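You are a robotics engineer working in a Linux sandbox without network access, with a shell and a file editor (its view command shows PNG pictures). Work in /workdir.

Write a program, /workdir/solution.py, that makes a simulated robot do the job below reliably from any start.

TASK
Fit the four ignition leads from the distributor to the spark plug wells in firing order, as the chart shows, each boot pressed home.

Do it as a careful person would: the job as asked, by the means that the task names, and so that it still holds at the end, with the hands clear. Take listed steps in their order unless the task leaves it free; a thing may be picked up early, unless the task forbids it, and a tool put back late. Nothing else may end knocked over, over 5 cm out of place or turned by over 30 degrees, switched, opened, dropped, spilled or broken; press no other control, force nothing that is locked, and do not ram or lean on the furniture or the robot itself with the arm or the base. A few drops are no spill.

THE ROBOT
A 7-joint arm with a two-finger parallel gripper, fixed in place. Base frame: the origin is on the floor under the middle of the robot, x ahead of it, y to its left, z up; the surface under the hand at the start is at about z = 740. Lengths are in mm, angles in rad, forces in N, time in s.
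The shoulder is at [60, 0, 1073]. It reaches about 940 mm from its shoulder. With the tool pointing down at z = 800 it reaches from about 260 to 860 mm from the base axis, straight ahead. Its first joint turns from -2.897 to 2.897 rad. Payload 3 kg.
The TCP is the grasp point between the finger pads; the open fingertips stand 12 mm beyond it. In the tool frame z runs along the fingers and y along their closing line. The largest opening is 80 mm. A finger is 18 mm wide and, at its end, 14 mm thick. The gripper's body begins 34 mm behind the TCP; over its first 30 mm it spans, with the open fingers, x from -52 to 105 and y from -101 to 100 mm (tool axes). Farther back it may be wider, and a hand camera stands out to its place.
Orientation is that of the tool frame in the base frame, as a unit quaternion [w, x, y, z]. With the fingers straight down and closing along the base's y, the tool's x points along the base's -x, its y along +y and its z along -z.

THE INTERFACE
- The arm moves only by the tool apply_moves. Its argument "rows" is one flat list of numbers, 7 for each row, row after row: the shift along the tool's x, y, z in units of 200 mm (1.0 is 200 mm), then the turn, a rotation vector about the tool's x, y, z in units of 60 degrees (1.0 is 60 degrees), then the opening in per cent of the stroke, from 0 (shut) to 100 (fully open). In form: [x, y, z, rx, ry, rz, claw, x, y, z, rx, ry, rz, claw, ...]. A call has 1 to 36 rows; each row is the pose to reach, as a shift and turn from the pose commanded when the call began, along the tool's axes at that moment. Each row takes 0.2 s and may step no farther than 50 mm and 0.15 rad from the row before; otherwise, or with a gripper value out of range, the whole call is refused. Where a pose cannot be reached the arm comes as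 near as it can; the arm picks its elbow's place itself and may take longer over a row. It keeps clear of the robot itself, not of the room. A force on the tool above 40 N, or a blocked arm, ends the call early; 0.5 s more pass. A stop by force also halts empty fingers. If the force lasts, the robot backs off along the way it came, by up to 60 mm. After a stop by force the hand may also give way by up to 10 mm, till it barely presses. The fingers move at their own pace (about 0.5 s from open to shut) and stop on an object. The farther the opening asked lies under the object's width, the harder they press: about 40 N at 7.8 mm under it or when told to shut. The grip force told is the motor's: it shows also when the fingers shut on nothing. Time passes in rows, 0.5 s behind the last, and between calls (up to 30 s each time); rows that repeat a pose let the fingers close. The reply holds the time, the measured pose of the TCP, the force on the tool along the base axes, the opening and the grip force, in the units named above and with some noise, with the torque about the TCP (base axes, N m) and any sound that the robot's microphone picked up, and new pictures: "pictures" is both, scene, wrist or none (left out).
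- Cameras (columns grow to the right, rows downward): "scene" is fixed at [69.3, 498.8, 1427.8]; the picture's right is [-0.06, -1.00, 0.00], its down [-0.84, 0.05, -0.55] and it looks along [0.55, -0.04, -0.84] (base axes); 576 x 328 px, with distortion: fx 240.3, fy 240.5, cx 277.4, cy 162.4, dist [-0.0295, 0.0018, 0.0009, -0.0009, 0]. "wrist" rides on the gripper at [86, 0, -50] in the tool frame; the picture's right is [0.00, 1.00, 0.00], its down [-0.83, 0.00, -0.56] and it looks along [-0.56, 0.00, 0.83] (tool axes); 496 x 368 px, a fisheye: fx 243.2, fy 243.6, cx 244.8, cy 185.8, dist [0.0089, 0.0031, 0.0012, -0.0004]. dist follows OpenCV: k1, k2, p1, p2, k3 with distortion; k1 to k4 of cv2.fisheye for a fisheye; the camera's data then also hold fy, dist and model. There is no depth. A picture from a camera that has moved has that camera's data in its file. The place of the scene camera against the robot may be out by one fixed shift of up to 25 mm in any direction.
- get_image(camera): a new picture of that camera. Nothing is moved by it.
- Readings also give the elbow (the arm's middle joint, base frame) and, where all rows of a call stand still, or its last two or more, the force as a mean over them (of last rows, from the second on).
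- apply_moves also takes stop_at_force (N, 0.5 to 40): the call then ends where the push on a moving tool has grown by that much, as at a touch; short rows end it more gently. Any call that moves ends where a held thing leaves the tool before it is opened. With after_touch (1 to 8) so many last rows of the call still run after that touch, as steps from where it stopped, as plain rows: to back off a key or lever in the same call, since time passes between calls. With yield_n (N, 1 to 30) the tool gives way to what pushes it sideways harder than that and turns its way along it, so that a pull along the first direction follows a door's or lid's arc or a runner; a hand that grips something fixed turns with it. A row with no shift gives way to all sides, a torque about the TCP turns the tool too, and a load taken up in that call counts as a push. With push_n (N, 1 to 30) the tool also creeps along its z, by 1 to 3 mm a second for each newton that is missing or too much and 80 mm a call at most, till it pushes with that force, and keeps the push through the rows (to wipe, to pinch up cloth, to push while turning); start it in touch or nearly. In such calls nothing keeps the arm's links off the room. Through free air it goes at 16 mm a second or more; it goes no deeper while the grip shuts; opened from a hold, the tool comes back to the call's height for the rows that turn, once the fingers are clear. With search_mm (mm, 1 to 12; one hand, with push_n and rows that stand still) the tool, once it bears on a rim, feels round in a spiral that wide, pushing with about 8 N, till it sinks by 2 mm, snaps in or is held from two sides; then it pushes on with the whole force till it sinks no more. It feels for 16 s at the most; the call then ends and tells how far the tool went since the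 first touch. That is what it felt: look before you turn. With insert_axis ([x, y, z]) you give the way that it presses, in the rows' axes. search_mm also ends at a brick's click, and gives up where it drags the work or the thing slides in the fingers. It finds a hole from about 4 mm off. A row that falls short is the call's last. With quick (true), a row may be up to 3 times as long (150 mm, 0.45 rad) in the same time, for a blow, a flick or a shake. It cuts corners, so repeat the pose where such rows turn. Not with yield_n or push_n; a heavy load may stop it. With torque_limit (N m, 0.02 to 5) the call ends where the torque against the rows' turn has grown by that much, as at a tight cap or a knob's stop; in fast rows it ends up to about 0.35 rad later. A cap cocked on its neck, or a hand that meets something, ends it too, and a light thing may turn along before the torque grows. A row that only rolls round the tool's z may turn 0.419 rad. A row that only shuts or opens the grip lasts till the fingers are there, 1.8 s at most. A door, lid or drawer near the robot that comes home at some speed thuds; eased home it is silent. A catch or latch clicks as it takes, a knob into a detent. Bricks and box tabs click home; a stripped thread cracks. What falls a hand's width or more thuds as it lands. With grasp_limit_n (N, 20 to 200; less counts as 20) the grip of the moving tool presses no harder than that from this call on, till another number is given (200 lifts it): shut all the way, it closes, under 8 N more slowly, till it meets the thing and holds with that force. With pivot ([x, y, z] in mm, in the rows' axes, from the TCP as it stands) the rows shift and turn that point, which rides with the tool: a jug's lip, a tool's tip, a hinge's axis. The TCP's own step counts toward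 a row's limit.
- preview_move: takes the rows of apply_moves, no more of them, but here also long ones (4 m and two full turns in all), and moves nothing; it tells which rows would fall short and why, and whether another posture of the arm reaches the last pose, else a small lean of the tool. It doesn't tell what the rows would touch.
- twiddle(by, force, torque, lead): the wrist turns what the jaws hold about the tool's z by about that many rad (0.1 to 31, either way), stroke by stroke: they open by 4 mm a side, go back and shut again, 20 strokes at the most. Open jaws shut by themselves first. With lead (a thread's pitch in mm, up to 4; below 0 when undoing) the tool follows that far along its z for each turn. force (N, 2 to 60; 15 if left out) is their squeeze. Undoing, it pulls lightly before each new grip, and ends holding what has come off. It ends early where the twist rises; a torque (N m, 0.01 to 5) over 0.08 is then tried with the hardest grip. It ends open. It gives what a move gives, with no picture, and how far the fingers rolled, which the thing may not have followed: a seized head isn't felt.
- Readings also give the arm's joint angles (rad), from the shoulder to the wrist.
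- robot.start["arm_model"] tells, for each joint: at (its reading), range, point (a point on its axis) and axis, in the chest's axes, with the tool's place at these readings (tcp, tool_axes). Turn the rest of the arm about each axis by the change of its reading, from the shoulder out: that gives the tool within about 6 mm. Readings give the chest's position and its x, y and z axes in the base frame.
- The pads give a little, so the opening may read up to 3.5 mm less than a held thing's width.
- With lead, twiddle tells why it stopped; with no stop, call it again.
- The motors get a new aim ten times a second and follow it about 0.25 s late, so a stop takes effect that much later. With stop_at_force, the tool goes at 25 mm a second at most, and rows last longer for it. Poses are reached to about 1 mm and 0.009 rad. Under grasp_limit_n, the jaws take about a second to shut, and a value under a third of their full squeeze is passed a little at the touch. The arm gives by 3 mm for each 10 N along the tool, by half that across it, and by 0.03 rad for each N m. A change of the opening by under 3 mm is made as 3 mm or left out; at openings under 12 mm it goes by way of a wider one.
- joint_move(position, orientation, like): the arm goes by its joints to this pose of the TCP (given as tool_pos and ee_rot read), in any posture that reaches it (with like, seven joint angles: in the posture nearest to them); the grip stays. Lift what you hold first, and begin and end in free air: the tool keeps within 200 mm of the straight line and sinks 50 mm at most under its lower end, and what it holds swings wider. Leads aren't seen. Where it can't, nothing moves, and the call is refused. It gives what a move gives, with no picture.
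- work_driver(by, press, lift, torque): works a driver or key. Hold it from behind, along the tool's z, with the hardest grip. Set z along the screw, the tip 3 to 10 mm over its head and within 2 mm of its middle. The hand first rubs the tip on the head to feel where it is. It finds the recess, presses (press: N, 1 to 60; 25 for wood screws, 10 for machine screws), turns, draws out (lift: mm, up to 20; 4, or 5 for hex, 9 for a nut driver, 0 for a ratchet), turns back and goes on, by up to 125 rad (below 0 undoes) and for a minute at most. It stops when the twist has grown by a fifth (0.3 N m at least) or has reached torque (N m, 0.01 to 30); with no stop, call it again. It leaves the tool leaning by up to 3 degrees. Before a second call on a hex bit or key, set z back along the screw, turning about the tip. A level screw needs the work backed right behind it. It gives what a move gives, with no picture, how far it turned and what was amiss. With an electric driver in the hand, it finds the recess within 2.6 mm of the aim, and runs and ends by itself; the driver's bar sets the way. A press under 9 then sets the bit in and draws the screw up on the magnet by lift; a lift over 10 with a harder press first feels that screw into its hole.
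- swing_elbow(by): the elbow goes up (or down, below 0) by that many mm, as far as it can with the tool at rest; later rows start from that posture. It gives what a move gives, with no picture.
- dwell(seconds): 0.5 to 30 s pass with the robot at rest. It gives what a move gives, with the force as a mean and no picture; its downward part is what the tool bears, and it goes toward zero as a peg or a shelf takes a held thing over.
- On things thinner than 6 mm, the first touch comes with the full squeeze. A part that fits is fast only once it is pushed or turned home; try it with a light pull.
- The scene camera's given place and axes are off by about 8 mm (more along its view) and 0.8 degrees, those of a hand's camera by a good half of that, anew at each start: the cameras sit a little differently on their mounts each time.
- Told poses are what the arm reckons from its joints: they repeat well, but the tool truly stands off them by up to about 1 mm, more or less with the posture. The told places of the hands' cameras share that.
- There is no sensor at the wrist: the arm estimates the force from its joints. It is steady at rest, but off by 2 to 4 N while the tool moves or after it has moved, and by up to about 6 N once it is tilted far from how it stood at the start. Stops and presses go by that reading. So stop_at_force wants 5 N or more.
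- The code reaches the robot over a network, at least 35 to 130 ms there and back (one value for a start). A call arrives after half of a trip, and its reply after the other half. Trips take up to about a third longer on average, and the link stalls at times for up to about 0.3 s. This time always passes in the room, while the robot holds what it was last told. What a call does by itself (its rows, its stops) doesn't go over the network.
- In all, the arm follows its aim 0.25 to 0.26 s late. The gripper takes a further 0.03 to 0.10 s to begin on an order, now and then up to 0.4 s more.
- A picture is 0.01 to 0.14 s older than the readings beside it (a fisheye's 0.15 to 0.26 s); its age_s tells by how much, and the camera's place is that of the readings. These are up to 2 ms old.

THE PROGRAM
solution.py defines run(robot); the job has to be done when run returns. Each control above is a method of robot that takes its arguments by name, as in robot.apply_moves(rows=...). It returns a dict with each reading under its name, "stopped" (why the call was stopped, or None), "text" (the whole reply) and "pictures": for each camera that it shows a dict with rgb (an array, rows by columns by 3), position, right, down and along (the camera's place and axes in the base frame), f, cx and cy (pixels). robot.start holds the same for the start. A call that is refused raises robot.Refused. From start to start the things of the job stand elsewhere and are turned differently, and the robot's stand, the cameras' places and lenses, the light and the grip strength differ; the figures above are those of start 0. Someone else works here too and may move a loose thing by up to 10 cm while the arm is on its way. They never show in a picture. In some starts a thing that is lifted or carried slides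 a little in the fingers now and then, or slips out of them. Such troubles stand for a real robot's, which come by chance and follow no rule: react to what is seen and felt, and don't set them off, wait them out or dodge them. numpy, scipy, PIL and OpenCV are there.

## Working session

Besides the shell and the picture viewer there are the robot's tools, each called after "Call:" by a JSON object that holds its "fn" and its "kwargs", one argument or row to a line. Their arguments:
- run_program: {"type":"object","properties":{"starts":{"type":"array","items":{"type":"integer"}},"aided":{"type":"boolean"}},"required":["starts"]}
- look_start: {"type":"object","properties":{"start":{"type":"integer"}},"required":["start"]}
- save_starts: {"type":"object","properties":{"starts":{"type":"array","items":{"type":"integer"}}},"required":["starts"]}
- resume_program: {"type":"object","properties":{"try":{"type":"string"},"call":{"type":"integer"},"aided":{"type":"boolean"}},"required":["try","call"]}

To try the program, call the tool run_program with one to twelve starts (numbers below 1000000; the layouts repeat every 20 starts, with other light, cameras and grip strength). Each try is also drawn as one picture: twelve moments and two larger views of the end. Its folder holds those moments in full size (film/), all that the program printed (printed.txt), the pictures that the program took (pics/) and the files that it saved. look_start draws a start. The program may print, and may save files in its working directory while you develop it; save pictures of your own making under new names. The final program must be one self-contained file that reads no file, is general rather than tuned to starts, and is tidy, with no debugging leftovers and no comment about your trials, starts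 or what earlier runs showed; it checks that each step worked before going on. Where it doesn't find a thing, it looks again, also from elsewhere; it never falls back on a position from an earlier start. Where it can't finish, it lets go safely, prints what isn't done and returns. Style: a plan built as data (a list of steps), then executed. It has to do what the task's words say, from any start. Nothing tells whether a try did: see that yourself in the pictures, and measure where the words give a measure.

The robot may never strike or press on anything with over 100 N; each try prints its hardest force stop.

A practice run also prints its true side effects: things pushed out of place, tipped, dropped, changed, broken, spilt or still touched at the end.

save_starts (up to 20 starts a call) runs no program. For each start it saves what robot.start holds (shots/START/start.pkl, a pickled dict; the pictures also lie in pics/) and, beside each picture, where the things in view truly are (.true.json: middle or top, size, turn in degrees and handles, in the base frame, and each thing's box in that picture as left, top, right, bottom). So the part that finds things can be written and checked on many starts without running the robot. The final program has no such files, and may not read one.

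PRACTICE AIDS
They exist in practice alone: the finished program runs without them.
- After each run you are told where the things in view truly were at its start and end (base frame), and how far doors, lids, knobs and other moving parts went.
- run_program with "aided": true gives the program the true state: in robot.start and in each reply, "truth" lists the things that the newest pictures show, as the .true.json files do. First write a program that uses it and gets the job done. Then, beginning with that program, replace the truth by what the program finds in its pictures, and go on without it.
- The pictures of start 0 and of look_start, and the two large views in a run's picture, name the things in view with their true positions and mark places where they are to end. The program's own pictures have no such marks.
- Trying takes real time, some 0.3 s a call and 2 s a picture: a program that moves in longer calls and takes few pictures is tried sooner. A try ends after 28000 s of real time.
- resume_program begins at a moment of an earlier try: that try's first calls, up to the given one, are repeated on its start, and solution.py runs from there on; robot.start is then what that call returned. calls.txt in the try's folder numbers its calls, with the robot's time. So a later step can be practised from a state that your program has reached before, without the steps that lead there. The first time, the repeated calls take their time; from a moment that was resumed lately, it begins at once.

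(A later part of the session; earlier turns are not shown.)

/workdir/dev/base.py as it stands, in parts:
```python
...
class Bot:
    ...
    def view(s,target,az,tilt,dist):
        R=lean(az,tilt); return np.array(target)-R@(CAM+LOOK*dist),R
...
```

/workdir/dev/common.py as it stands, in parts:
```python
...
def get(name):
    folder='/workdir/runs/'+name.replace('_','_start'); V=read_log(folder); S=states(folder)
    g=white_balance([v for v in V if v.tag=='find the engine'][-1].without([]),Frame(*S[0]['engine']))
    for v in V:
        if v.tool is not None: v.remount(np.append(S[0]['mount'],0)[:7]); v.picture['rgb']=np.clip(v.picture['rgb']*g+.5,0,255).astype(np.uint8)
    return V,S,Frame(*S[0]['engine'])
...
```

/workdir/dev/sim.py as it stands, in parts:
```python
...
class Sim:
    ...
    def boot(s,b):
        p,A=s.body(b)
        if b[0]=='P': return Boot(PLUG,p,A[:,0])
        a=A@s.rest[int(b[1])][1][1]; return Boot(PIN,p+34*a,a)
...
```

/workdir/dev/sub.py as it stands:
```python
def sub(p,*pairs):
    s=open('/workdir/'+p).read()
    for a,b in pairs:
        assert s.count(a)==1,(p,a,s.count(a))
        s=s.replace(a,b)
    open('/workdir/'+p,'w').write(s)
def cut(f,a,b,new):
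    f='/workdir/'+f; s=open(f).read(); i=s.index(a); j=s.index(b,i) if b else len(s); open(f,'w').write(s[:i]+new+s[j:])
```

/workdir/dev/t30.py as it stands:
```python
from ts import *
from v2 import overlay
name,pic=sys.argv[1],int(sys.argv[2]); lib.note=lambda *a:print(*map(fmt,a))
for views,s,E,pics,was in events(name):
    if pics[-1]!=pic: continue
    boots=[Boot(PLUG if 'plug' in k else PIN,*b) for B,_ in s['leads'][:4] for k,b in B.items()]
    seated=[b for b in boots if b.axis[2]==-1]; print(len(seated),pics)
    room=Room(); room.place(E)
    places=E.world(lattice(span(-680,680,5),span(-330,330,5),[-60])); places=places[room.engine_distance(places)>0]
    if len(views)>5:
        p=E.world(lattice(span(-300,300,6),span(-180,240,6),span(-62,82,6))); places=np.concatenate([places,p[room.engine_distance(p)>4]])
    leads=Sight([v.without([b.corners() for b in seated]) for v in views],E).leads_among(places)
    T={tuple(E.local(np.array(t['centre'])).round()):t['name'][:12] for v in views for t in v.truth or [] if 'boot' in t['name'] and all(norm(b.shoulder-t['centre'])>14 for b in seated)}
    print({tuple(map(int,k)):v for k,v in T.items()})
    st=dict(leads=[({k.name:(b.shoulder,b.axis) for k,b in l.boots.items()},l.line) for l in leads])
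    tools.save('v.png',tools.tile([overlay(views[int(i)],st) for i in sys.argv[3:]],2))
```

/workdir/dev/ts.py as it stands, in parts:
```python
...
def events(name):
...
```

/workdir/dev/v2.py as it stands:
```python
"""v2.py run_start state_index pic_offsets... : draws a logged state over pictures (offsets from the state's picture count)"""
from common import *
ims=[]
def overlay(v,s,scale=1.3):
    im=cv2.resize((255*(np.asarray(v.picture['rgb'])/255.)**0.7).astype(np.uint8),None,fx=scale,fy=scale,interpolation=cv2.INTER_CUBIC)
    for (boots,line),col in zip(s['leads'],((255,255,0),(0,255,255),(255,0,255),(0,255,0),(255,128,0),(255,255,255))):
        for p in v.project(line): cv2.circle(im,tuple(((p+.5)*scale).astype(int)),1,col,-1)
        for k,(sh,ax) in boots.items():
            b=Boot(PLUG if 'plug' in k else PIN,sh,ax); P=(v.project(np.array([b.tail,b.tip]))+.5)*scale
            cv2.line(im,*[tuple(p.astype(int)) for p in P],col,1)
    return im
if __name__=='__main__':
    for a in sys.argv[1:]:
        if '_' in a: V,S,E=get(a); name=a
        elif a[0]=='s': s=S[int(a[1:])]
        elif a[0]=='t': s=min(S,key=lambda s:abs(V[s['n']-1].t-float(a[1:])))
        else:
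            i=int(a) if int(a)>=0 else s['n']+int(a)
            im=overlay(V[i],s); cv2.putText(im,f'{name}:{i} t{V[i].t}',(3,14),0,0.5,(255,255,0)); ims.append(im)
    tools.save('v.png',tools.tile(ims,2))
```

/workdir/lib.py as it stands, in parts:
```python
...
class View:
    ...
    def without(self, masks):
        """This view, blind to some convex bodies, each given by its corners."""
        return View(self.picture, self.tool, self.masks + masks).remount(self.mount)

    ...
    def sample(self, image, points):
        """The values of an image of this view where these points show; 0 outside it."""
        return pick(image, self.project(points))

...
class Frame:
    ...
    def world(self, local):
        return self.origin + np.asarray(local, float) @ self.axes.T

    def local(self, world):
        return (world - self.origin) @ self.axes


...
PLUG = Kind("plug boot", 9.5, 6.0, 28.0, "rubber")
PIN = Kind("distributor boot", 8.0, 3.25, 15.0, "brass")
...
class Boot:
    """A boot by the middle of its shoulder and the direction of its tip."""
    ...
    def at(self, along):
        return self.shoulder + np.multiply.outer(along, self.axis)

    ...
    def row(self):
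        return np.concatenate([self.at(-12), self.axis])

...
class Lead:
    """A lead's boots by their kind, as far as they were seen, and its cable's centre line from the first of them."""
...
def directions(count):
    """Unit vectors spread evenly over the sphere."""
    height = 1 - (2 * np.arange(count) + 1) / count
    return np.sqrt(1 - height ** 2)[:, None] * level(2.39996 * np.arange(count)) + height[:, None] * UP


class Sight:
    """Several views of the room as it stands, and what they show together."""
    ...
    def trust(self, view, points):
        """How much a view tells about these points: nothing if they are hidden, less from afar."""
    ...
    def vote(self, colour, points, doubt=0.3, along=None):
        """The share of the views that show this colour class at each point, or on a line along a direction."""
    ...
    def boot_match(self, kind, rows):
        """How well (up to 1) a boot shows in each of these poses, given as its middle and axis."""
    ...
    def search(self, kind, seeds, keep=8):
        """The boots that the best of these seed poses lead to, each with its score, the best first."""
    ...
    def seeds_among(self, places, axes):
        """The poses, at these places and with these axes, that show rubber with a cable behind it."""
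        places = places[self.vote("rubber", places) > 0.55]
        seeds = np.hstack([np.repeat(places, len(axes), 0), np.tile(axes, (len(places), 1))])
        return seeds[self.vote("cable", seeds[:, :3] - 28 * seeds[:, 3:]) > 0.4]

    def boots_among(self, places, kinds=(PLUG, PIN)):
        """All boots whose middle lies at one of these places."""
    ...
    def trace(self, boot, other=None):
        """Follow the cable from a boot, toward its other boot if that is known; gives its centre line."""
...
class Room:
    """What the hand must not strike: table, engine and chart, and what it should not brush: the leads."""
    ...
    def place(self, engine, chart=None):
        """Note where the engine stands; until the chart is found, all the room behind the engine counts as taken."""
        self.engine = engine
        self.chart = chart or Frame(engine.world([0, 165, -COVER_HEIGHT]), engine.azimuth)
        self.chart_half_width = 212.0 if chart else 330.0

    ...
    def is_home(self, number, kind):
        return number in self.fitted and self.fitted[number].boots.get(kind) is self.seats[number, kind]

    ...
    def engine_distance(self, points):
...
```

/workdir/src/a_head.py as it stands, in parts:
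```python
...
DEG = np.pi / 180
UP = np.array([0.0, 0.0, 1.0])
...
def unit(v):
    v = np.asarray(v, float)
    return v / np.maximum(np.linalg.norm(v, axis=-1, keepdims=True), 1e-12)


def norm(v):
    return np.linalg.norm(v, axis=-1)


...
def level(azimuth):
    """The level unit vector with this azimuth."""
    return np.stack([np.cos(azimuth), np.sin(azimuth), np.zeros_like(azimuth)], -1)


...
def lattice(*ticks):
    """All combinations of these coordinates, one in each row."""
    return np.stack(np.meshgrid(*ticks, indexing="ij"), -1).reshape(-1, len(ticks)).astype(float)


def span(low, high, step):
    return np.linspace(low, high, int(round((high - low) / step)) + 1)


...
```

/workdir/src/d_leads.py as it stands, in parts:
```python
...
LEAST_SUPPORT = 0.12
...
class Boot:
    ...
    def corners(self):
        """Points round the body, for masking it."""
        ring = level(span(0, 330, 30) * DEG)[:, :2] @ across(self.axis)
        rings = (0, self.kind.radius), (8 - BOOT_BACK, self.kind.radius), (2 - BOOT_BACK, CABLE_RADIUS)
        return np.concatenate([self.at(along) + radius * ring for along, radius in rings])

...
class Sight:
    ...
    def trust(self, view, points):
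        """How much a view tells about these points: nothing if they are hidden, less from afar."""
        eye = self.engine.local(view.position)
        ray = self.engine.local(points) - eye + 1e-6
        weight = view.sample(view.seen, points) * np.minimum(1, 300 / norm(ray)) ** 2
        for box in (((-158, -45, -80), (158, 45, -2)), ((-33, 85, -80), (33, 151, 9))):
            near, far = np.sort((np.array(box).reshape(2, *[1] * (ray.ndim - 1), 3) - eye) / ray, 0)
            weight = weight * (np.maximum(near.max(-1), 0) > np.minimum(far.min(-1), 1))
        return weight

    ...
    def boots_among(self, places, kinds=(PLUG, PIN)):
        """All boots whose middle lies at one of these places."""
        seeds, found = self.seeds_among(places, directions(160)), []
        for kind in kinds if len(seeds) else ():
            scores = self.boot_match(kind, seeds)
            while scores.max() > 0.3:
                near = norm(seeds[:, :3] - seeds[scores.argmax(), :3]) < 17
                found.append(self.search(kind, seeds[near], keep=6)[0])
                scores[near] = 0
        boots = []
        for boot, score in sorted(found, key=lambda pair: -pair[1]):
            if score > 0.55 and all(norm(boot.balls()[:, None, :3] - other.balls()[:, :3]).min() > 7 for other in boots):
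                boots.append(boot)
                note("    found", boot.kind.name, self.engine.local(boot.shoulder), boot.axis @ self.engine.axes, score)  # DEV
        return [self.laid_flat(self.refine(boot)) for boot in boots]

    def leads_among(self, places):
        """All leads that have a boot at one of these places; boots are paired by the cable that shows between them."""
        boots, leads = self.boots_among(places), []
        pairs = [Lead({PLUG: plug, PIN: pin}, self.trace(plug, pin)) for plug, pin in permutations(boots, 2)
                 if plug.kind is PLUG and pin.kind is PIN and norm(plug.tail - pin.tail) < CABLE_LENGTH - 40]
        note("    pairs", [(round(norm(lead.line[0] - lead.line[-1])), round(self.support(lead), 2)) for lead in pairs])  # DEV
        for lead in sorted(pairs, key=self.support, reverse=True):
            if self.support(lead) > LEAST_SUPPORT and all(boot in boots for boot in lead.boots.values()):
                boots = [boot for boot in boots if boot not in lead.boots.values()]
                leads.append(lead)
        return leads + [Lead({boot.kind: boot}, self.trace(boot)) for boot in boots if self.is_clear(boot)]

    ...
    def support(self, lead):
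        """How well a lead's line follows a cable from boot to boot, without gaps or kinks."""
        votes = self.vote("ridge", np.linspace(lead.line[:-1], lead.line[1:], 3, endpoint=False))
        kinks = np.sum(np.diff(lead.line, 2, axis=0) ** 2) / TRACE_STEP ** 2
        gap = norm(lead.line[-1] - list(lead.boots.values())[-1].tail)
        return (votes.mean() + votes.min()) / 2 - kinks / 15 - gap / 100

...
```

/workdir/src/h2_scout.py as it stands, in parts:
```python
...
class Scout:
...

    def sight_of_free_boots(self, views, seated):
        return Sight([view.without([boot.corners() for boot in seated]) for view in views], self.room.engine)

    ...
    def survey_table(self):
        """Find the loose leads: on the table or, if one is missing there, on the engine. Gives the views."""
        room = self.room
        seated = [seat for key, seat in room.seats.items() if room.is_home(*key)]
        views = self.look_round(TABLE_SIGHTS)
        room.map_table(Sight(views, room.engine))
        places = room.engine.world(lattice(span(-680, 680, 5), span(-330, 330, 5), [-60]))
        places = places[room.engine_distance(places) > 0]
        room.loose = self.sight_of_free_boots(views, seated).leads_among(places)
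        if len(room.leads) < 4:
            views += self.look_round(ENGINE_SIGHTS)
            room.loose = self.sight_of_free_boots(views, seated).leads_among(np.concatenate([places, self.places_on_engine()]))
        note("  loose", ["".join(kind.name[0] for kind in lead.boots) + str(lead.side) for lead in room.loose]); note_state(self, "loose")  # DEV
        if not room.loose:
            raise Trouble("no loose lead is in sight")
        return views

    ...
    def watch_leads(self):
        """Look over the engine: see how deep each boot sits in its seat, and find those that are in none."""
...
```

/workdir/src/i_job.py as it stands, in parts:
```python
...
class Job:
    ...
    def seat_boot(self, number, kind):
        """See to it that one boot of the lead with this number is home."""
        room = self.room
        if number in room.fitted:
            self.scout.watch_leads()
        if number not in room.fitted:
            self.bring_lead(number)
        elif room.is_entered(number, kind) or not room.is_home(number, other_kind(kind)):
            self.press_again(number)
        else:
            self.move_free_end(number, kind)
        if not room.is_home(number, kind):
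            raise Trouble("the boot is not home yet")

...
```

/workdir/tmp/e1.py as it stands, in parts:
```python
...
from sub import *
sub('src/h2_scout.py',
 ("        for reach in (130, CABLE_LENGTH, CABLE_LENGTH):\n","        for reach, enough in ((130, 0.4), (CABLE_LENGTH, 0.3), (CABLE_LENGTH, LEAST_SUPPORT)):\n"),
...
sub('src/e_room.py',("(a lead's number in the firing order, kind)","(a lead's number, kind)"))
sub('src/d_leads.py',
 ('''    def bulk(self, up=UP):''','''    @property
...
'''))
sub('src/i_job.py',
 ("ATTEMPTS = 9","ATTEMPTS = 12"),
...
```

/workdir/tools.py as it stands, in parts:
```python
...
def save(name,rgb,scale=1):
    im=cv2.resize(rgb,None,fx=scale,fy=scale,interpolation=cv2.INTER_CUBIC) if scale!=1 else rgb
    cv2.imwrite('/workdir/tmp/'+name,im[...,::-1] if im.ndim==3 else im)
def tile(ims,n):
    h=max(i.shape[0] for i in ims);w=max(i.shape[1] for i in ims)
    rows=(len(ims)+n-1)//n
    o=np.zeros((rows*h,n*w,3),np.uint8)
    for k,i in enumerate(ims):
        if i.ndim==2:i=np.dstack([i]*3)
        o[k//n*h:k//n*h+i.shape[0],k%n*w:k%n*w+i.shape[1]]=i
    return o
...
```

View /workdir/tmp/v.png

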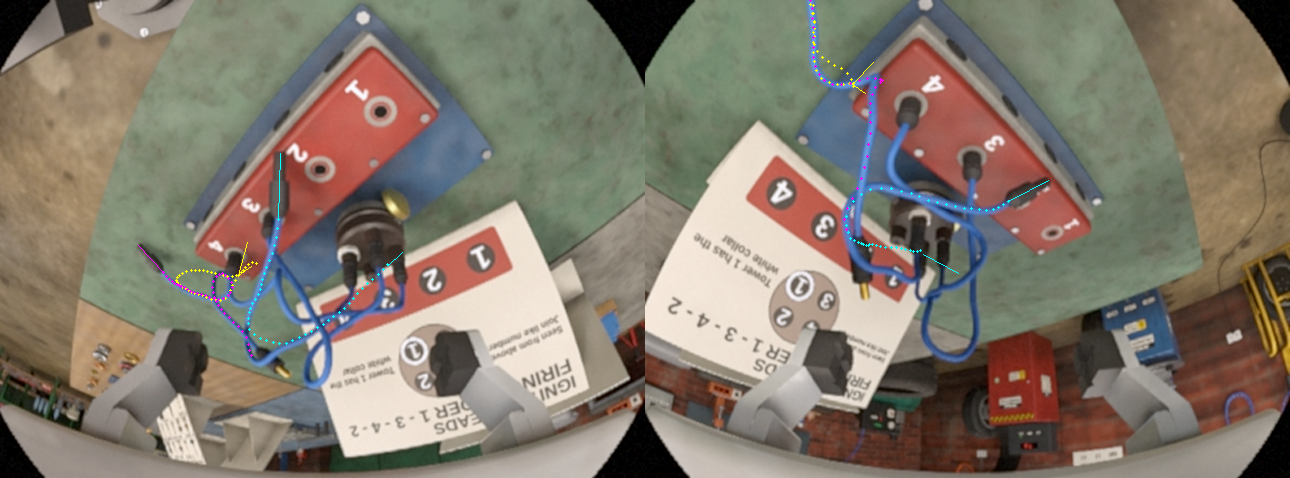

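```bash
cd /workdir/dev && python t30.py 019_25 15 3 4 && cp ../tmp/v.png ../tmp/v1.png && python t30.py 019_32 15 3 4 && cp ../tmp/v.png ../tmp/v2.png && python -c "
import cv2,numpy as np
cv2.imwrite('../tmp/v.png',np.vstack([cv2.imread('../tmp/v1.png'),cv2.imread('../tmp/v2.png')]))"
```

```text
0 [11, 12, 13, 14, 15]
    found plug boot [-299.3 -101.2  -59.3] [-0.17 -0.98  0.05] 0.87
    found plug boot [ 250.  -108.5  -66. ] [ 0.54 -0.84 -0.09] 0.86
    found distributor boot [287.7 -82.3 -61.2] [ 0.53 -0.84  0.12] 0.84
    found distributor boot [-254.5 -108.   -62. ] [-0.19 -0.98 -0.02] 0.81
    found distributor boot [-348.   -31.   -66.7] [-0.26 -0.95 -0.16] 0.81
    found plug boot [-391.4  -23.8  -58. ] [-0.17 -0.98  0.1 ] 0.80
    found distributor boot [357.2  35.6 -67.6] [-0.02 -1.   -0.07] 0.78
    pairs [(45, np.float64(0.51)), (88, np.float64(0.04)), (46, np.float64(0.44)), (200, np.float64(0.04)), (158, np.float64(-0.05)), (46, np.float64(0.34))]
{(-390, -22, -61): 'spark plug b', (-344, -25, -62): 'distributor ', (-298, -99, -61): 'spark plug b', (-252, -100, -62): 'distributor ', (248, -106, -61): 'spark plug b', (283, -76, -62): 'distributor ', (309, 37, -61): 'spark plug b', (355, 42, -62): 'distributor '}
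0 [11, 12, 13, 14, 15]
    found plug boot [-267.6 -110.8  -57.5] [ 0.34 -0.94  0.09] 0.90
    found distributor boot [-224.6  -94.2  -61.4] [ 0.36 -0.93  0.01] 0.88
    found distributor boot [-331.5  -88.3  -59.3] [ 0.08 -0.99  0.07] 0.88
    found plug boot [265.9  47.4 -58.6] [-0.43 -0.9   0.  ] 0.87
    found plug boot [390.3  29.1 -65. ] [ 0.5  -0.86 -0.12] 0.86
    found distributor boot [448.4  68.2 -66.6] [ 0.65 -0.75 -0.13] 0.82
    found plug boot [-377.5  -92.5  -56.5] [ 0.03 -1.    0.07] 0.81
    found distributor boot [303.5  30.5 -65.6] [-0.49 -0.85 -0.21] 0.81
    pairs [(46, np.float64(0.5)), (65, np.float64(0.05)), (144, np.float64(0.05)), (45, np.float64(0.27)), (65, np.float64(0.05)), (52, np.float64(0.3)), (139, np.float64(0.03)), (45, np.float64(0.47))]
{(-378, -89, -60): 'spark plug b', (-332, -79, -61): 'distributor ', (-268, -109, -60): 'spark plug b', (-228, -86, -61): 'distributor ', (266, 50, -59): 'spark plug b', (307, 36, -60): 'distributor ', (387, 29, -60): 'spark plug b', (440, 73, -61): 'distributor '}
```

View /workdir/tmp/v.png

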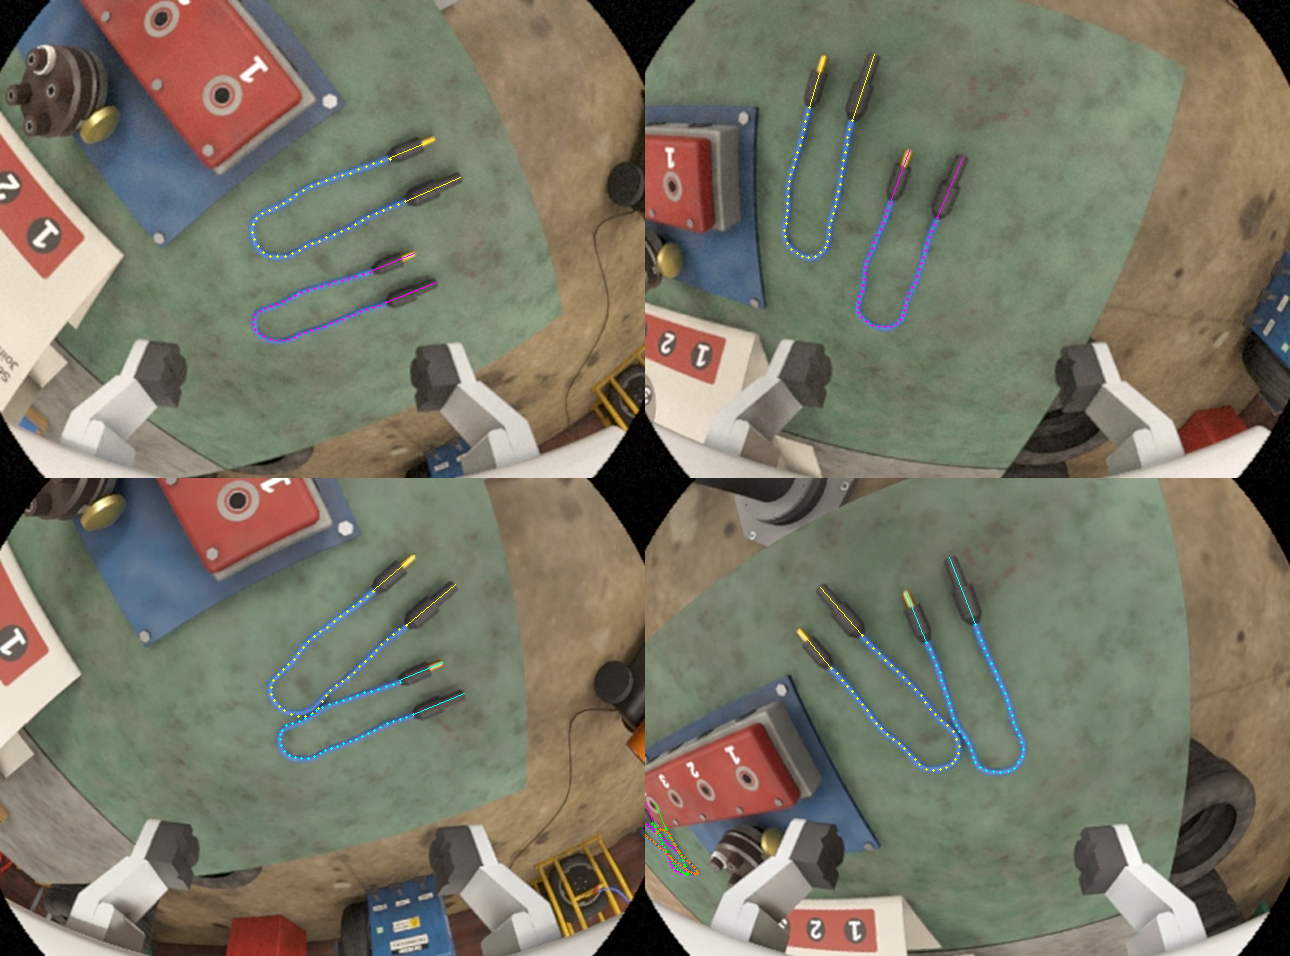

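```bash
cd /workdir/dev && python t30.py 019_25 15 0 1 >/dev/null && cp ../tmp/v.png ../tmp/v1.png && python t30.py 019_32 15 0 1 >/dev/null && cp ../tmp/v.png ../tmp/v2.png && python -c "
import cv2,numpy as np
cv2.imwrite('../tmp/v.png',np.vstack([cv2.imread('../tmp/v1.png'),cv2.imread('../tmp/v2.png')]))"
```

```text
(no output)
```

View /workdir/tmp/v.png

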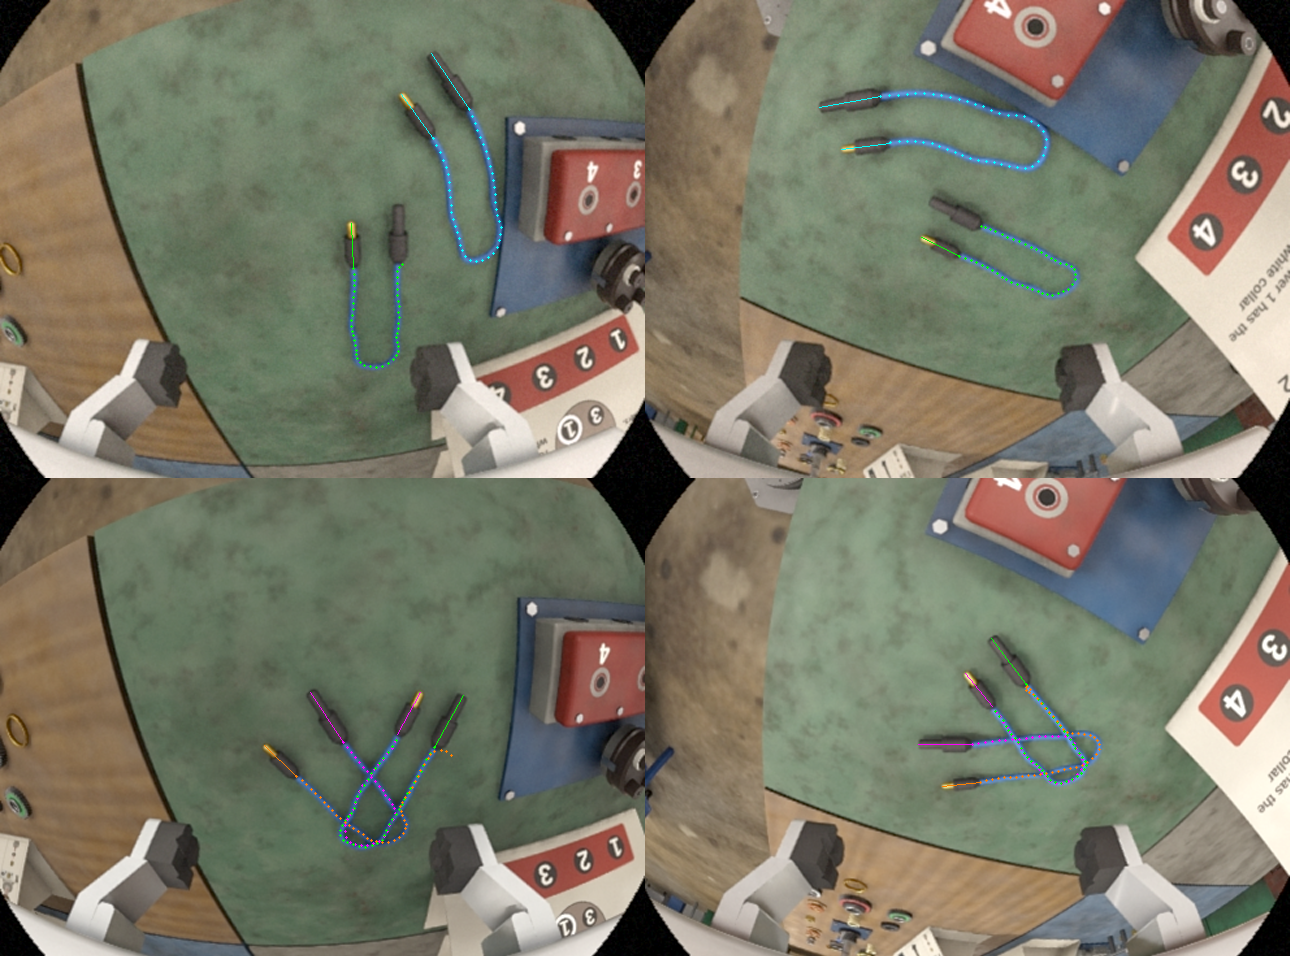

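```bash
cd /workdir/dev && cat > t31.py <<'EOF'
from ts import *
for name,pic,loc,kind in (('019_25',15,(309,37,-61),PLUG),('019_25',70,None,PLUG),('019_23',63,None,PIN),('019_23',177,None,PIN),('019_31',78,None,PLUG)):
  for views,s,E,pics,was in events(name):
    if pics[-1]!=pic: continue
    boots=[Boot(PLUG if 'plug' in k else PIN,*b) for B,_ in s['leads'][:4] for k,b in B.items()]
    seated=[b for b in boots if b.axis[2]==-1]
    room=Room(); room.place(E)
    places=E.world(lattice(span(-680,680,5),span(-330,330,5),[-60])); places=places[room.engine_distance(places)>0]
    S=Sight(views,E); B=S.boots_among(places)
    T={tuple(np.round(t['centre'])):t for v in views for t in v.truth or [] if 'boot' in t['name'] and all(norm(b.shoulder-t['centre'])>16 for b in seated+B)}
    for c,t in T.items():
        c=np.array(c); print(name,pic,t['name'],E.local(c).round(),t.get('tilt'))
        near=places[norm(places-c)<16]
        if not len(near): continue
        print('  vote',S.vote('rubber',near).max().round(2))
        p=near[S.vote('rubber',near).argmax()]
        for v in views:
            if S.trust(v,p[None])[0]>0: print('   ',v.sample(v.colour,p[None])[0].round(),v.sample(v.rubber,p[None])[0].round(2),S.trust(v,p[None])[0].round(2))
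        seeds=np.hstack([np.repeat(near,160,0),np.tile(directions(160),(len(near),1))]); print('  best',S.search(kind,seeds)[0][1])
EOF
python t31.py
```

```text
019_25 15 spark plug boot [309.  37. -61.] 90
  vote 0.87
    [55. 50. 47.] 1.0 0.93
    [60. 55. 51.] 1.0 0.83
    [35. 35. 30.] 1.0 0.32
  best 0.8420273781968389
019_25 70 spark plug boot [308.  37. -60.] 90
  vote 0.86
    [51. 46. 44.] 1.0 0.88
    [57. 53. 50.] 1.0 0.66
    [52. 48. 47.] 1.0 0.28
  best 0.6197339995440615
019_23 177 distributor boot [116.  88. -51.] 94
019_31 78 spark plug boot [256.  31. -59.] 90
  vote 0.88
    [45. 42. 39.] 1.0 0.86
    [34. 32. 29.] 1.0 1.0
    [42. 39. 36.] 1.0 0.35
  best 0.6214298718002207
```

```bash
cd /workdir/dev && cat > t31.py <<'EOF'
from ts import *
for name,pic,loc,kind in (('019_25',15,(309,37,-61),PLUG),('019_25',70,(309,37,-61),PLUG),('019_31',78,(256,31,-59),PLUG)):
  for views,s,E,pics,was in events(name):
    if pics[-1]!=pic: continue
    c=E.world(loc); S=Sight(views,E)
    places=E.world(lattice(span(-680,680,5),span(-330,330,5),[-60])); places=places[norm(places-c)<40]
    seeds=S.seeds_among(places,directions(160)); sc=S.boot_match(kind,seeds); print(name,pic,len(seeds))
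    for i in np.argsort(-sc)[:4]: print('  ',(E.local(seeds[i,:3])-loc).round(),(seeds[i,3:]@E.axes).round(2),sc[i].round(2))
    for b,x in S.search(kind,seeds,6): print('   ->',(E.local(b.at(-3))-loc).round(),(b.axis@E.axes).round(2),round(x,2))
    seeds=S.seeds_among(places,level(span(0,350,10)*DEG)); print(len(seeds))
    for b,x in S.search(kind,seeds,3): print('   level ->',(E.local(b.at(-3))-loc).round(),(b.axis@E.axes).round(2),round(x,2))
EOF
python t31.py
```

```text
019_25 15 27
   [ 1. 13.  1.] [ 0.01 -0.95  0.32] 0.28
   [-4. 13.  1.] [-0.2  -0.97  0.16] 0.24
   [ 1. 18.  1.] [ 0.01 -0.95  0.32] 0.23
   [-4. 18.  1.] [-0.2  -0.97  0.16] 0.2
   -> [ 1.  2. -1.] [-0.02 -1.    0.04] 0.84
   -> [ 1.  1. -1.] [-0.03 -1.    0.06] 0.83
   -> [ 2.  2. -2.] [-0.   -1.    0.02] 0.83
   -> [ 1.  2. -1.] [-0.03 -1.    0.07] 0.83
   -> [ 2.  3. -5.] [-0.01 -1.   -0.08] 0.83
   -> [ 1.  2. -2.] [-0.06 -1.    0.02] 0.82
26
   level -> [ 2.  2. -1.] [-0.02 -1.    0.04] 0.83
   level -> [ 2.  3. -5.] [-0.   -1.   -0.08] 0.83
   level -> [ 2.  4. -5.] [-0.02 -1.   -0.08] 0.82
019_25 70 341
   [1. 3. 1.] [-0.1   0.98 -0.16] 0.41
   [ 1. 18.  1.] [ 0.44  0.87 -0.22] 0.37
   [ 1. 13.  1.] [0.03 0.99 0.11] 0.35
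   [-4. 13.  1.] [-0.2  -0.97  0.16] 0.34
   -> [ 0. 21. -2.] [ 0.1   0.98 -0.19] 0.62
   -> [ 0. 22. -1.] [ 0.12  0.96 -0.24] 0.61
   -> [-2.  2. -1.] [-0.05 -1.   -0.01] 0.61
   -> [-0. 24. -3.] [ 0.15  0.98 -0.15] 0.6
   -> [-0. 21. -0.] [ 0.11  0.97 -0.22] 0.59
   -> [-1. 11.  2.] [ 0.07  0.91 -0.4 ] 0.51
107
   level -> [-1.  3. -4.] [-0.03 -0.99 -0.1 ] 0.66
   level -> [ 0. 22. -2.] [ 0.13  0.97 -0.22] 0.61
   level -> [-0. 25. -3.] [ 0.14  0.98 -0.15] 0.6
019_31 78 480
   [-1.  4. -1.] [ 0.11  0.94 -0.32] 0.48
   [ 4. 19. -1.] [-0.1  -0.81  0.58] 0.45
   [ 4. 19. -1.] [-0.1   0.98 -0.16] 0.44
   [-1.  9. -1.] [-0.08 -0.99 -0.11] 0.41
   -> [ 1. 11. -2.] [-0.18 -0.86  0.48] 0.61
   -> [ 2. 15. -3.] [-0.13 -0.83  0.54] 0.6
   -> [ 1. 21. -2.] [-0.03  0.97 -0.25] 0.6
   -> [ 0.  4. -7.] [ 0.01 -0.99 -0.1 ] 0.6
   -> [ 2. 20. -3.] [ 0.    0.97 -0.23] 0.6
   -> [37. 17. -3.] [ 0.75  0.61 -0.26] 0.46
123
   level -> [-0. 10. -2.] [ 0.08  0.97 -0.24] 0.62
   level -> [ 1.  3. -6.] [-0.01 -0.99 -0.11] 0.61
   level -> [-0.  8. -8.] [ 0.   -1.   -0.08] 0.58
```

```bash
cd /workdir && cat > tmp/e2.py <<'EOF'
import sys; sys.path.insert(0,'/workdir/dev')
from sub import *
sub('src/d_leads.py',
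 ("self.seeds_among(places, directions(160)), []","self.seeds_among(places, np.concatenate([directions(160), level(span(0, 350, 10) * DEG)])), []"),
 ("while scores.max() > 0.3:","while scores.max() > 0.25:"),
 ('''        for lead in sorted(pairs, key=self.support, reverse=True):
            if self.support(lead) > LEAST_SUPPORT and all(boot in boots for boot in lead.boots.values()):
''','''        pairs = [lead for lead in pairs if self.support(lead) > LEAST_SUPPORT and any(map(self.is_clear, lead.boots.values()))]
        for lead in sorted(pairs, key=lambda lead: self.support(lead) + 0.15 * lead.is_relaxed, reverse=True):
            if all(boot in boots for boot in lead.boots.values()):
'''))
sub('src/h2_scout.py',
 ("        seated = [seat for key, seat in room.seats.items() if room.is_home(*key)]\n","        fitted = [boot for lead in room.fitted.values() for boot in lead.boots.values()]\n"),
 ("self.sight_of_free_boots(views, seated).leads_among(places)","self.sight_of_free_boots(views, fitted).leads_among(places)"),
 ("self.sight_of_free_boots(views, seated).leads_among(np","self.sight_of_free_boots(views, fitted).leads_among(np"),
 ('''    def sight_of_free_boots(self, views, seated):
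        return Sight([view.without([boot.corners() for boot in seated]) for view in views], self.room.engine)''',
  '''    def sight_of_free_boots(self, views, known):
        return Sight([view.without([boot.corners() for boot in known]) for view in views], self.room.engine)'''))
sub('src/i_job.py',
 ('''        if number in room.fitted:
            self.scout.watch_leads()''','''        if number in room.fitted or self.arm.heard["pop"] > self.scout.pops:
            self.scout.watch_leads()'''))
EOF
python tmp/e2.py && python build.py lib && python build.py dev && cd dev && time python ts.py 019 && time python sim.py c 0 2 3 4 12 5
```

```text
019_20 . . . . .
019_22 . . . . . .
019_23 19:[pd-1,pd-1,pd-1]>pd,pd,pd T8 e3 . 63:[pd-1,pd-1,p1]>pd,pd,p T6 e4 . . . . 150:[pd-1]>pd T2 e7 177:[p1]>p T2 e3 225:[]>pd,p T3 e21
019_24 . . . 74:[pd-1,p1,d1]>pd,p,d T4 e7 84:[pd-1,pd-1]>pd,pd T4 e6 . 142:[pd-1,pd-1]>pd,pd T5 e2 183:[pd-1,pd-1]>pd,pd T6 e3 218:[pd-1]>pd T4 e1 227:[pd-1]>pd T4 e4
019_25 . 34:[pd-1,pd-1,d1]>pd,pd,pd T6 e6 . 70:[pd1,pd-1,pd-1]>pd,pd,pd T6 e6 . . . . .
019_26 . . . . . .
019_27 . . . . . .
019_29 . . . . . . .
019_31 15:[pd-1,pd-1,pd-1,pd-1]>pd,pd,pd,pd T8 e5 . . 57:[pd-1,pd-1]>pd T6 e2 78:[pd1,pd-1,d1]>pd,pd,d T6 e2 . . .
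019_32 15:[pd-1,pd-1,pd1,p-1,d1]>pd,pd,pd,p,d T8 e2 . . . . . . . . .
019_34 . . . . .
019_38 . . . . .
2 OK |1P c7a40 c9a40 |1D c2a50 |2P c4a45 c6a45 |2D c5a40 |3P c15a-70 c6a-70 |3D c14a50 |4P c39a90 c9a90 c40a90 c6a90 c28a45 c15a45 |4D c12a50 (118s)
0 FAIL |1P c39a90 c9a90 c7a40 c9a40 |1D c2a50 |2P c4a45 c6a45 |2D c7a50 |3P c4a40 c3a40 |3D c17a50 |4P c39a90 c7a90 c39a90 c7a90 c39a90 c7a90 !no lead comes to lie well |4P c39a-90 c8a-90 c39a90 c8a90 c39a90 c10a90 !no lead comes to lie well |4P c39a-90 c10a-90 c44a110 c9a110 c39a-90 c11a-90 !no lead comes to lie well (198s)
4 FAIL |1P c7a45 c12a45 |1D c133a-75 F8@89 F42@91 !arm was stopped: force pas F41@91 F8@92 |1D c4a50 c40a50 !boot is not home yet |1D c21a-70 c22a-70 !boot is not home yet (31s)
3 FAIL |1P c4a45 c16a45 |1D c5a50 |2P c25a-70 c23a-70 |2D c11a50 |3P c39a90 c14a90 c39a90 c14a90 c4a45 c3a45 |3D c47a50 F13@411 F9@412 |4P c39a90 c5a90 c9a45 c153a45 F46@559 !arm was stopped: force pas F9@577 |4P !no lead can be taken |4P !no lead can be taken (144s)
12 FAIL |1P c4a45 c15a45 |1D c11a50 |2P c18a-70 c25a-70 |2D c63a40 F8@179 !fingers did not close on d F7@183 F6@190 |2D c1a50 c8a50 !boot is not home yet |2D c4a40 c22a40 !boot is not home yet (56s)
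5 OK |1P c7a40 c9a40 |1D c6a50 |2P c4a45 c6a45 |2D c5a50 |3P c12a-70 c5a-70 |3D c14a50 |4P c39a90 c6a90 c7a40 c124a40 F7@454 F7@455 F8@462 |4D c21a40 (127s)
real	2m30.783s
user	4m55.996s
sys	0m2.172s

real	6m29.782s
user	11m10.035s
sys	0m0.978s
```

```bash
cd /workdir/dev && python t30.py 019_31 57 0 1; cat > t32.py <<'EOF'
from ts import *
for views,s,E,pics,was in events('019_32'):
    if pics[-1]!=15: continue
    S=Sight(views,E); B=S.boots_among(E.world(lattice(span(200,680,5),span(-330,330,5),[-60])))
    for p,q in permutations(B,2):
        if p.kind is PLUG and q.kind is PIN:
            L=Lead({PLUG:p,PIN:q},S.trace(p,q)); o=L.side*unit(np.cross(p.axis,UP)); g=q.tail-p.tail
            print(E.local(p.shoulder).round(),E.local(q.shoulder).round(),round(S.support(L),2),L.is_relaxed,round(g@o),round(g@p.axis),round(np.arctan2(q.axis@o,q.axis@p.axis)/DEG))
EOF
python t32.py; grep -v "mv" ../sims/c4.txt | cut -c1-170 | head -30
```

```text
2 [49, 50, 51, 52, 53, 54, 55, 56, 57]
    found plug boot [-276.5  -97.4  -57.5] [ 0.67 -0.74  0.02] 0.72
    found distributor boot [-224.6   -0.1  -65.9] [ 0.95 -0.25 -0.18] 0.65
    found plug boot [257.2  31.2 -60.4] [ 0.04 -1.    0.04] 0.65
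    found distributor boot [300.3  35.  -67.9] [ 0.02 -1.   -0.05] 0.62
    found distributor boot [ 224.6 -184.9  -66.6] [-0.6  -0.79 -0.1 ] 0.62
    found plug boot [199.1 -57.3 -66.2] [-0.88  0.46 -0.11] 0.62
    pairs [(93, np.float64(0.27)), (43, np.float64(0.19)), (206, np.float64(-0.19)), (168, np.float64(-0.04)), (88, np.float64(0.38))]
{(-278, -95, -60): 'spark plug b', (-231, 0, -61): 'distributor ', (201, -58, -57): 'spark plug b', (229, -178, -61): 'distributor ', (259, 31, -60): 'spark plug b', (300, 39, -61): 'distributor '}
[264.  47. -60.] [446.  64. -62.] 0.03 False 121 -86 60
[264.  47. -60.] [303.  28. -62.] 0.27 True 44 -2 -1
[389.  27. -60.] [446.  64. -62.] 0.05 True 64 -10 7
[389.  27. -60.] [303.  28. -62.] 0.3 False 50 -22 54
STEP find the engine 0 0.00
STEP measure the wells and towers 0 0.00
STEP read the chart 0 0.00
STEP seat the first lead's plug boot 0 0.00
  choices [(40, 0), (21, 0), (7, 0), (21, 0)]
  move cost 7.04 alpha 45 [ 8.3  0.  18.6] [-283, -67, -53] h-38 t[0, 45] -> [-283, -67, 305] h-38 t[0, 0] q [1.05 0.92 0.1  1.38 0.57 1.36 0.73]
   ready 1
  move cost 12.42 alpha 45 [ 8.3  0.  18.6] [-217, -176, 395] h51 t[0, 0] -> [43, -7, 19] h15 t[0, -45] q [ 1.34 -0.16 -0.    1.9  -0.    1.4  -0.34]
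  landing [92. 16.  0.]
  press 0 0 0
STEP seat the first lead's distributor boot 0 60.70
  free [37. 12.  0.] [-0.47 -0.28 -0.84]
   options 221 90.84 352 0.00
  move cost 132.85 alpha -75 [-17.8   0.    6.8] [53, 20, 30] h140 t[18, 44] -> [-22, 97, 45] h105 t[0, 75] q [-0.36  0.55  1.41  1.73 -0.55  1.35 -2.07]
PRINT seat the first lead's distributor boot: the arm was stopped: the force passed its limit at 42 N
  TROUBLE the arm was stopped: the force passed its limit at 42 N
STEP seat the first lead's distributor boot 1 98.80
  free [ 44.  53. -36.] [-0.19 -0.16 -0.97]
   options 0 999 0 999
  move cost 3.65 alpha 50 [ 9.9  0.  17.8] [45, -6, 19] h37 t[0, -50] -> [45, -6, 305] h37 t[0, 0] q [ 0.76  0.08 -0.    1.86  0.    1.21 -0.68]
  move cost 39.80 alpha 50 [ 9.9  0.  17.8] [46, -100, 395] h49 t[0, 0] -> [-294, -148, -52] h85 t[0, 40] q [ 0.8  -0.16 -0.    1.9  -0.    1.4  -0.85]
PRINT seat the first lead's distributor boot: the boot is not home yet
  TROUBLE the boot is not home yet
STEP seat the first lead's distributor boot 2 171.30
  choices [(40, 0), (52, 0), (39, 60), (21, 0)]
  move cost 20.76 alpha -70 [-15.4   0.   13.4] [389, -22, -53] h-165 t[0, -20] -> [349, -29, 305] h-165 t[0, 0] q [-0.27  1.21  1.    1.25 -1.11  1.53 -3.41]
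   ready 1
  move cost 21.51 alpha -70 [-15.4   0.   13.4] [284, -156, 395] h128 t[0, 0] -> [38, -7, 19] h157 t[0, 70] q [ 1.23 -0.24 -0.82  1.9  -0.18  1.41 -2.56]
  landing [ 92. -16.   0.]
  press 0 0 0
```

```bash
cd /workdir/dev && cat > t33.py <<'EOF'
from ts import *
for views,s,E,pics,was in events('019_31'):
    if pics[-1]!=57: continue
    S=Sight(views,E); B=S.boots_among(E.world(lattice(span(-680,680,5),span(-330,330,5),[-60])))
    for b in B: print(b.kind.name,E.local(b.shoulder).round(),[(round(float(Sight([v],E).boot_match(b.kind,b.row[None])[0]),2),round(float(S.trust(v,b.row[None,:3])[0]),1)) for v in views])
    ims=[]
    for i in (3,4):
        v=views[i]; ims+=[np.asarray(v.picture['rgb']),np.repeat((v.rubber*255).astype(np.uint8)[...,None],3,2)]
    tools.save('v.png',tools.tile(ims,2))
EOF
python t33.py
```

```text
plug boot [-276.  -97.  -60.] [(0.82, 1.0), (0.78, 0.9), (0.27, 0.4), (0.0, 0.0), (0.0, 0.0), (0.06, 0.3), (0.26, 0.4), (0.0, 0.0), (0.21, 0.3)]
plug boot [257.  28. -60.] [(0.0, 0.0), (0.0, 0.0), (0.25, 0.4), (0.59, 0.9), (0.6, 0.8), (0.68, 0.7), (0.2, 0.4), (0.08, 0.3), (0.27, 0.3)]
distributor boot [-223.   -2.  -62.] [(0.63, 0.8), (0.79, 1.0), (0.24, 0.4), (0.0, 0.0), (0.0, 0.0), (0.0, 0.0), (0.13, 0.4), (0.0, 0.0), (0.17, 0.4)]
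distributor boot [ 222. -186.  -62.] [(0.0, 0.0), (0.0, 0.0), (0.35, 0.4), (0.62, 0.8), (0.72, 0.8), (0.0, 0.0), (0.35, 0.4), (0.06, 0.3), (0.03, 0.3)]
distributor boot [302.  31. -62.] [(0.0, 0.0), (0.0, 0.0), (0.06, 0.3), (0.62, 0.8), (0.55, 0.9), (0.54, 0.7), (-0.01, 0.3), (-0.04, 0.2), (0.07, 0.3)]
plug boot [197. -56. -60.] [(0.0, 0.0), (0.0, 0.0), (0.26, 0.4), (0.69, 1.0), (0.52, 0.8), (0.62, 0.9), (0.11, 0.4), (0.14, 0.3), (0.16, 0.3)]
```

View /workdir/tmp/v.png

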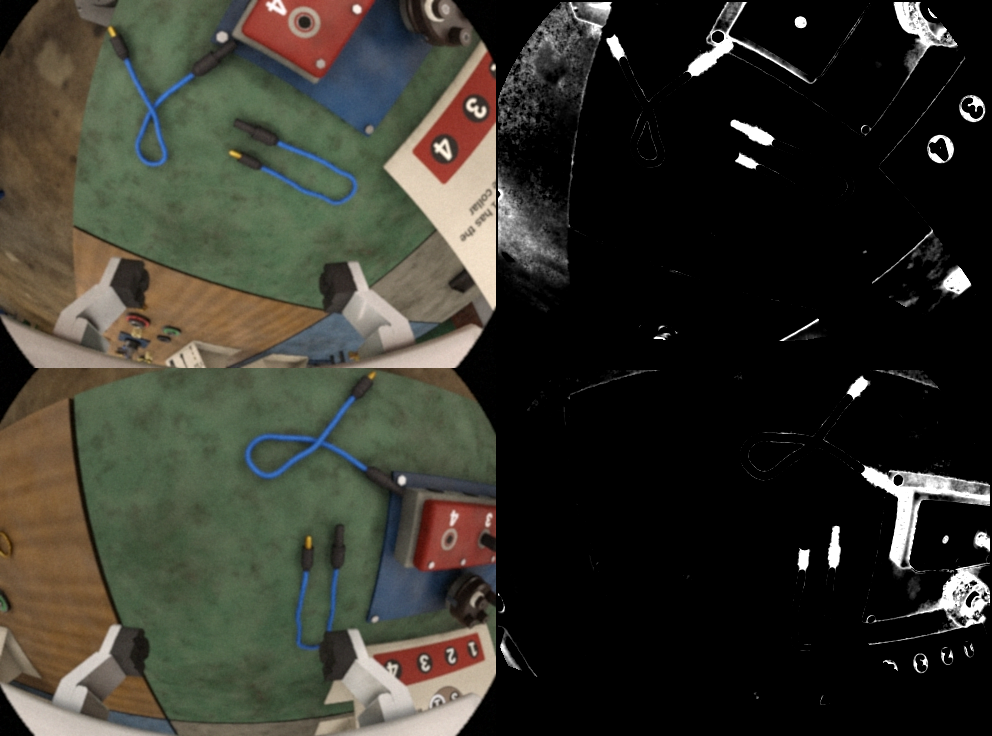

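```bash
cd /workdir && cat > tmp/e3.py <<'EOF'
import sys; sys.path.insert(0,'/workdir/dev')
from sub import *
sub('src/d_leads.py',
 ("np.minimum(1, 300 / norm(ray)) ** 2","np.minimum(1, 310 / norm(ray)) ** 4"),
 ('''        pairs = [lead for lead in pairs if self.support(lead) > LEAST_SUPPORT and any(map(self.is_clear, lead.boots.values()))]
        for lead in sorted(pairs, key=lambda lead: self.support(lead) + 0.15 * lead.is_relaxed, reverse=True):
            if all(boot in boots for boot in lead.boots.values()):
''','''        merits = {lead: self.support(lead) + 0.12 * lead.is_relaxed for lead in pairs if any(map(self.is_clear, lead.boots.values()))}
        for lead in sorted(merits, key=merits.get, reverse=True):
            if merits[lead] > LEAST_SUPPORT and all(boot in boots for boot in lead.boots.values()):
'''))
EOF
python tmp/e3.py && python build.py lib && python build.py dev && cd dev && python ts.py 019; for n in 4 3 5 12; do echo == $n; grep -v "mv\|ready\|press\|PRINT" ../sims/c$n.txt | grep -B3 -A3 "cost 1[0-9][0-9]\|cost 6[0-9]" | cut -c1-140; done
```

```text
019_20 . . . . .
019_22 . . . . . .
019_23 . . 63:[pd-1,pd-1,p1]>pd,pd,p T6 e6 . . . . 150:[pd-1]>pd T2 e7 177:[p1]>p T2 e3 225:[]>pd,p T3 e18
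019_24 15:[pd-1,pd-1,pd-1,pd-1]>pd,pd,pd,pd T8 e6 . . . . . 142:[pd-1,pd-1]>pd,pd T5 e2 183:[pd-1,pd-1]>pd,pd T6 e3 218:[pd-1]>pd T4 e1 227:[pd-1]>pd T4 e4
019_25 . 34:[pd-1,pd-1,d1]>pd,pd,pd T6 e6 . 70:[pd1,pd-1,pd-1]>pd,pd,pd T6 e6 79:[pd-1,pd-1,pd1]>pd,pd,p,d T6 e5 . . . .
019_26 . 34:[pd-1,pd-1,pd-1]>pd,pd,pd T6 e6 . . . .
019_27 . . . . . .
019_29 . 47:[pd-1,pd1,pd-1,p-1]>pd,pd,pd,pd T8 e12 . . . . .
019_31 15:[pd-1,pd-1,pd-1,pd-1]>pd,pd,pd,pd T8 e6 34:[pd-1,pd-1,pd-1]>pd,pd,p,d T6 e1 . . 78:[pd1,pd-1,d1]>pd,pd,pd T6 e12 . 126:[pd-1]>d,p T2 e2 .
019_32 15:[pd-1,pd-1,pd1,p-1,d1]>pd,pd,pd,p,d T8 e2 . . 63:[pd-1,pd-1]>pd,pd T4 e5 . . . . . .
019_34 . . . . .
019_38 . . . . .
== 4
STEP seat the first lead's distributor boot 0 60.70
  free [37. 12.  0.] [-0.47 -0.28 -0.84]
   options 221 90.84 352 0.00
  move cost 132.85 alpha -75 [-17.8   0.    6.8] [53, 20, 30] h140 t[18, 44] -> [-22, 97, 45] h105 t[0, 75] q [-0.36  0.55  1.41  1.73 -0.55
  TROUBLE the arm was stopped: the force passed its limit at 42 N
STEP seat the first lead's distributor boot 1 98.80
  free [ 44.  53. -36.] [-0.19 -0.16 -0.97]
== 3
  move cost 4.91 alpha 90 [19.   0.   7.3] [193, -109, 395] h-11 t[0, 0] -> [282, -82, -52] h-20 t[0, 0] q [ 1.46 -0.43 -0.72  2.05 -0.28  1
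  choices [(9, 0)]
  move cost 9.03 alpha 45 [ 8.3  0.  18.6] [281, -83, -53] h-17 t[0, 45] -> [281, -83, 305] h-17 t[0, 0] q [ 0.45  0.81 -0.    1.53 -0.03  1
  move cost 153.46 alpha 45 [ 8.3  0.  18.6] [265, -129, 395] h4 t[0, 0] -> [-37, -6, 19] h38 t[0, -45] q [-1.35  0.74  2.16  2.02 -0.6   1.
  landing [ 0. 28.  0.]
  TROUBLE the arm was stopped: the force passed its limit at 46 N
preview 
== 5
  move cost 6.13 alpha 90 [19.   0.   7.3] [237, -108, 395] h-12 t[0, 0] -> [332, -32, -52] h-20 t[0, 0] q [ 1.4  -0.6  -0.62  2.18 -0.34  1
  choices [(7, 0)]
  move cost 7.24 alpha 40 [ 6.6  0.  19.2] [332, -32, -53] h-13 t[0, 50] -> [332, -32, 305] h-13 t[0, 0] q [ 0.47  0.89 -0.01  1.41 -0.07  1
  move cost 124.06 alpha 40 [ 6.6  0.  19.2] [297, -125, 395] h15 t[0, 0] -> [-35, -4, 19] h53 t[0, -40] q [ 0.43 -0.46 -0.    2.2  -0.    1
  landing [ 4. 24.  0.]
STEP seat the fourth lead's distributor boot 0 463.30
  free [ 31. -16.   0.] [ 0.28 -0.17 -0.95]
== 12
STEP seat the second lead's distributor boot 0 155.80
  free [74. 26. -0.] [-0.35 -0.14 -0.93]
   options 385 6.65 317 0.00
  move cost 62.99 alpha 40 [ 6.6  0.  19.2] [92, 34, 29] h115 t[1, -62] -> [-13, 140, 45] h105 t[0, -40] q [ 0.73  0.31  0.    1.54  0.    1
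  TROUBLE the fingers did not close on the distributor boot alone
STEP seat the second lead's distributor boot 1 191.00
  free [122.  55. -35.] [ 0.19 -0.12 -0.97]
```

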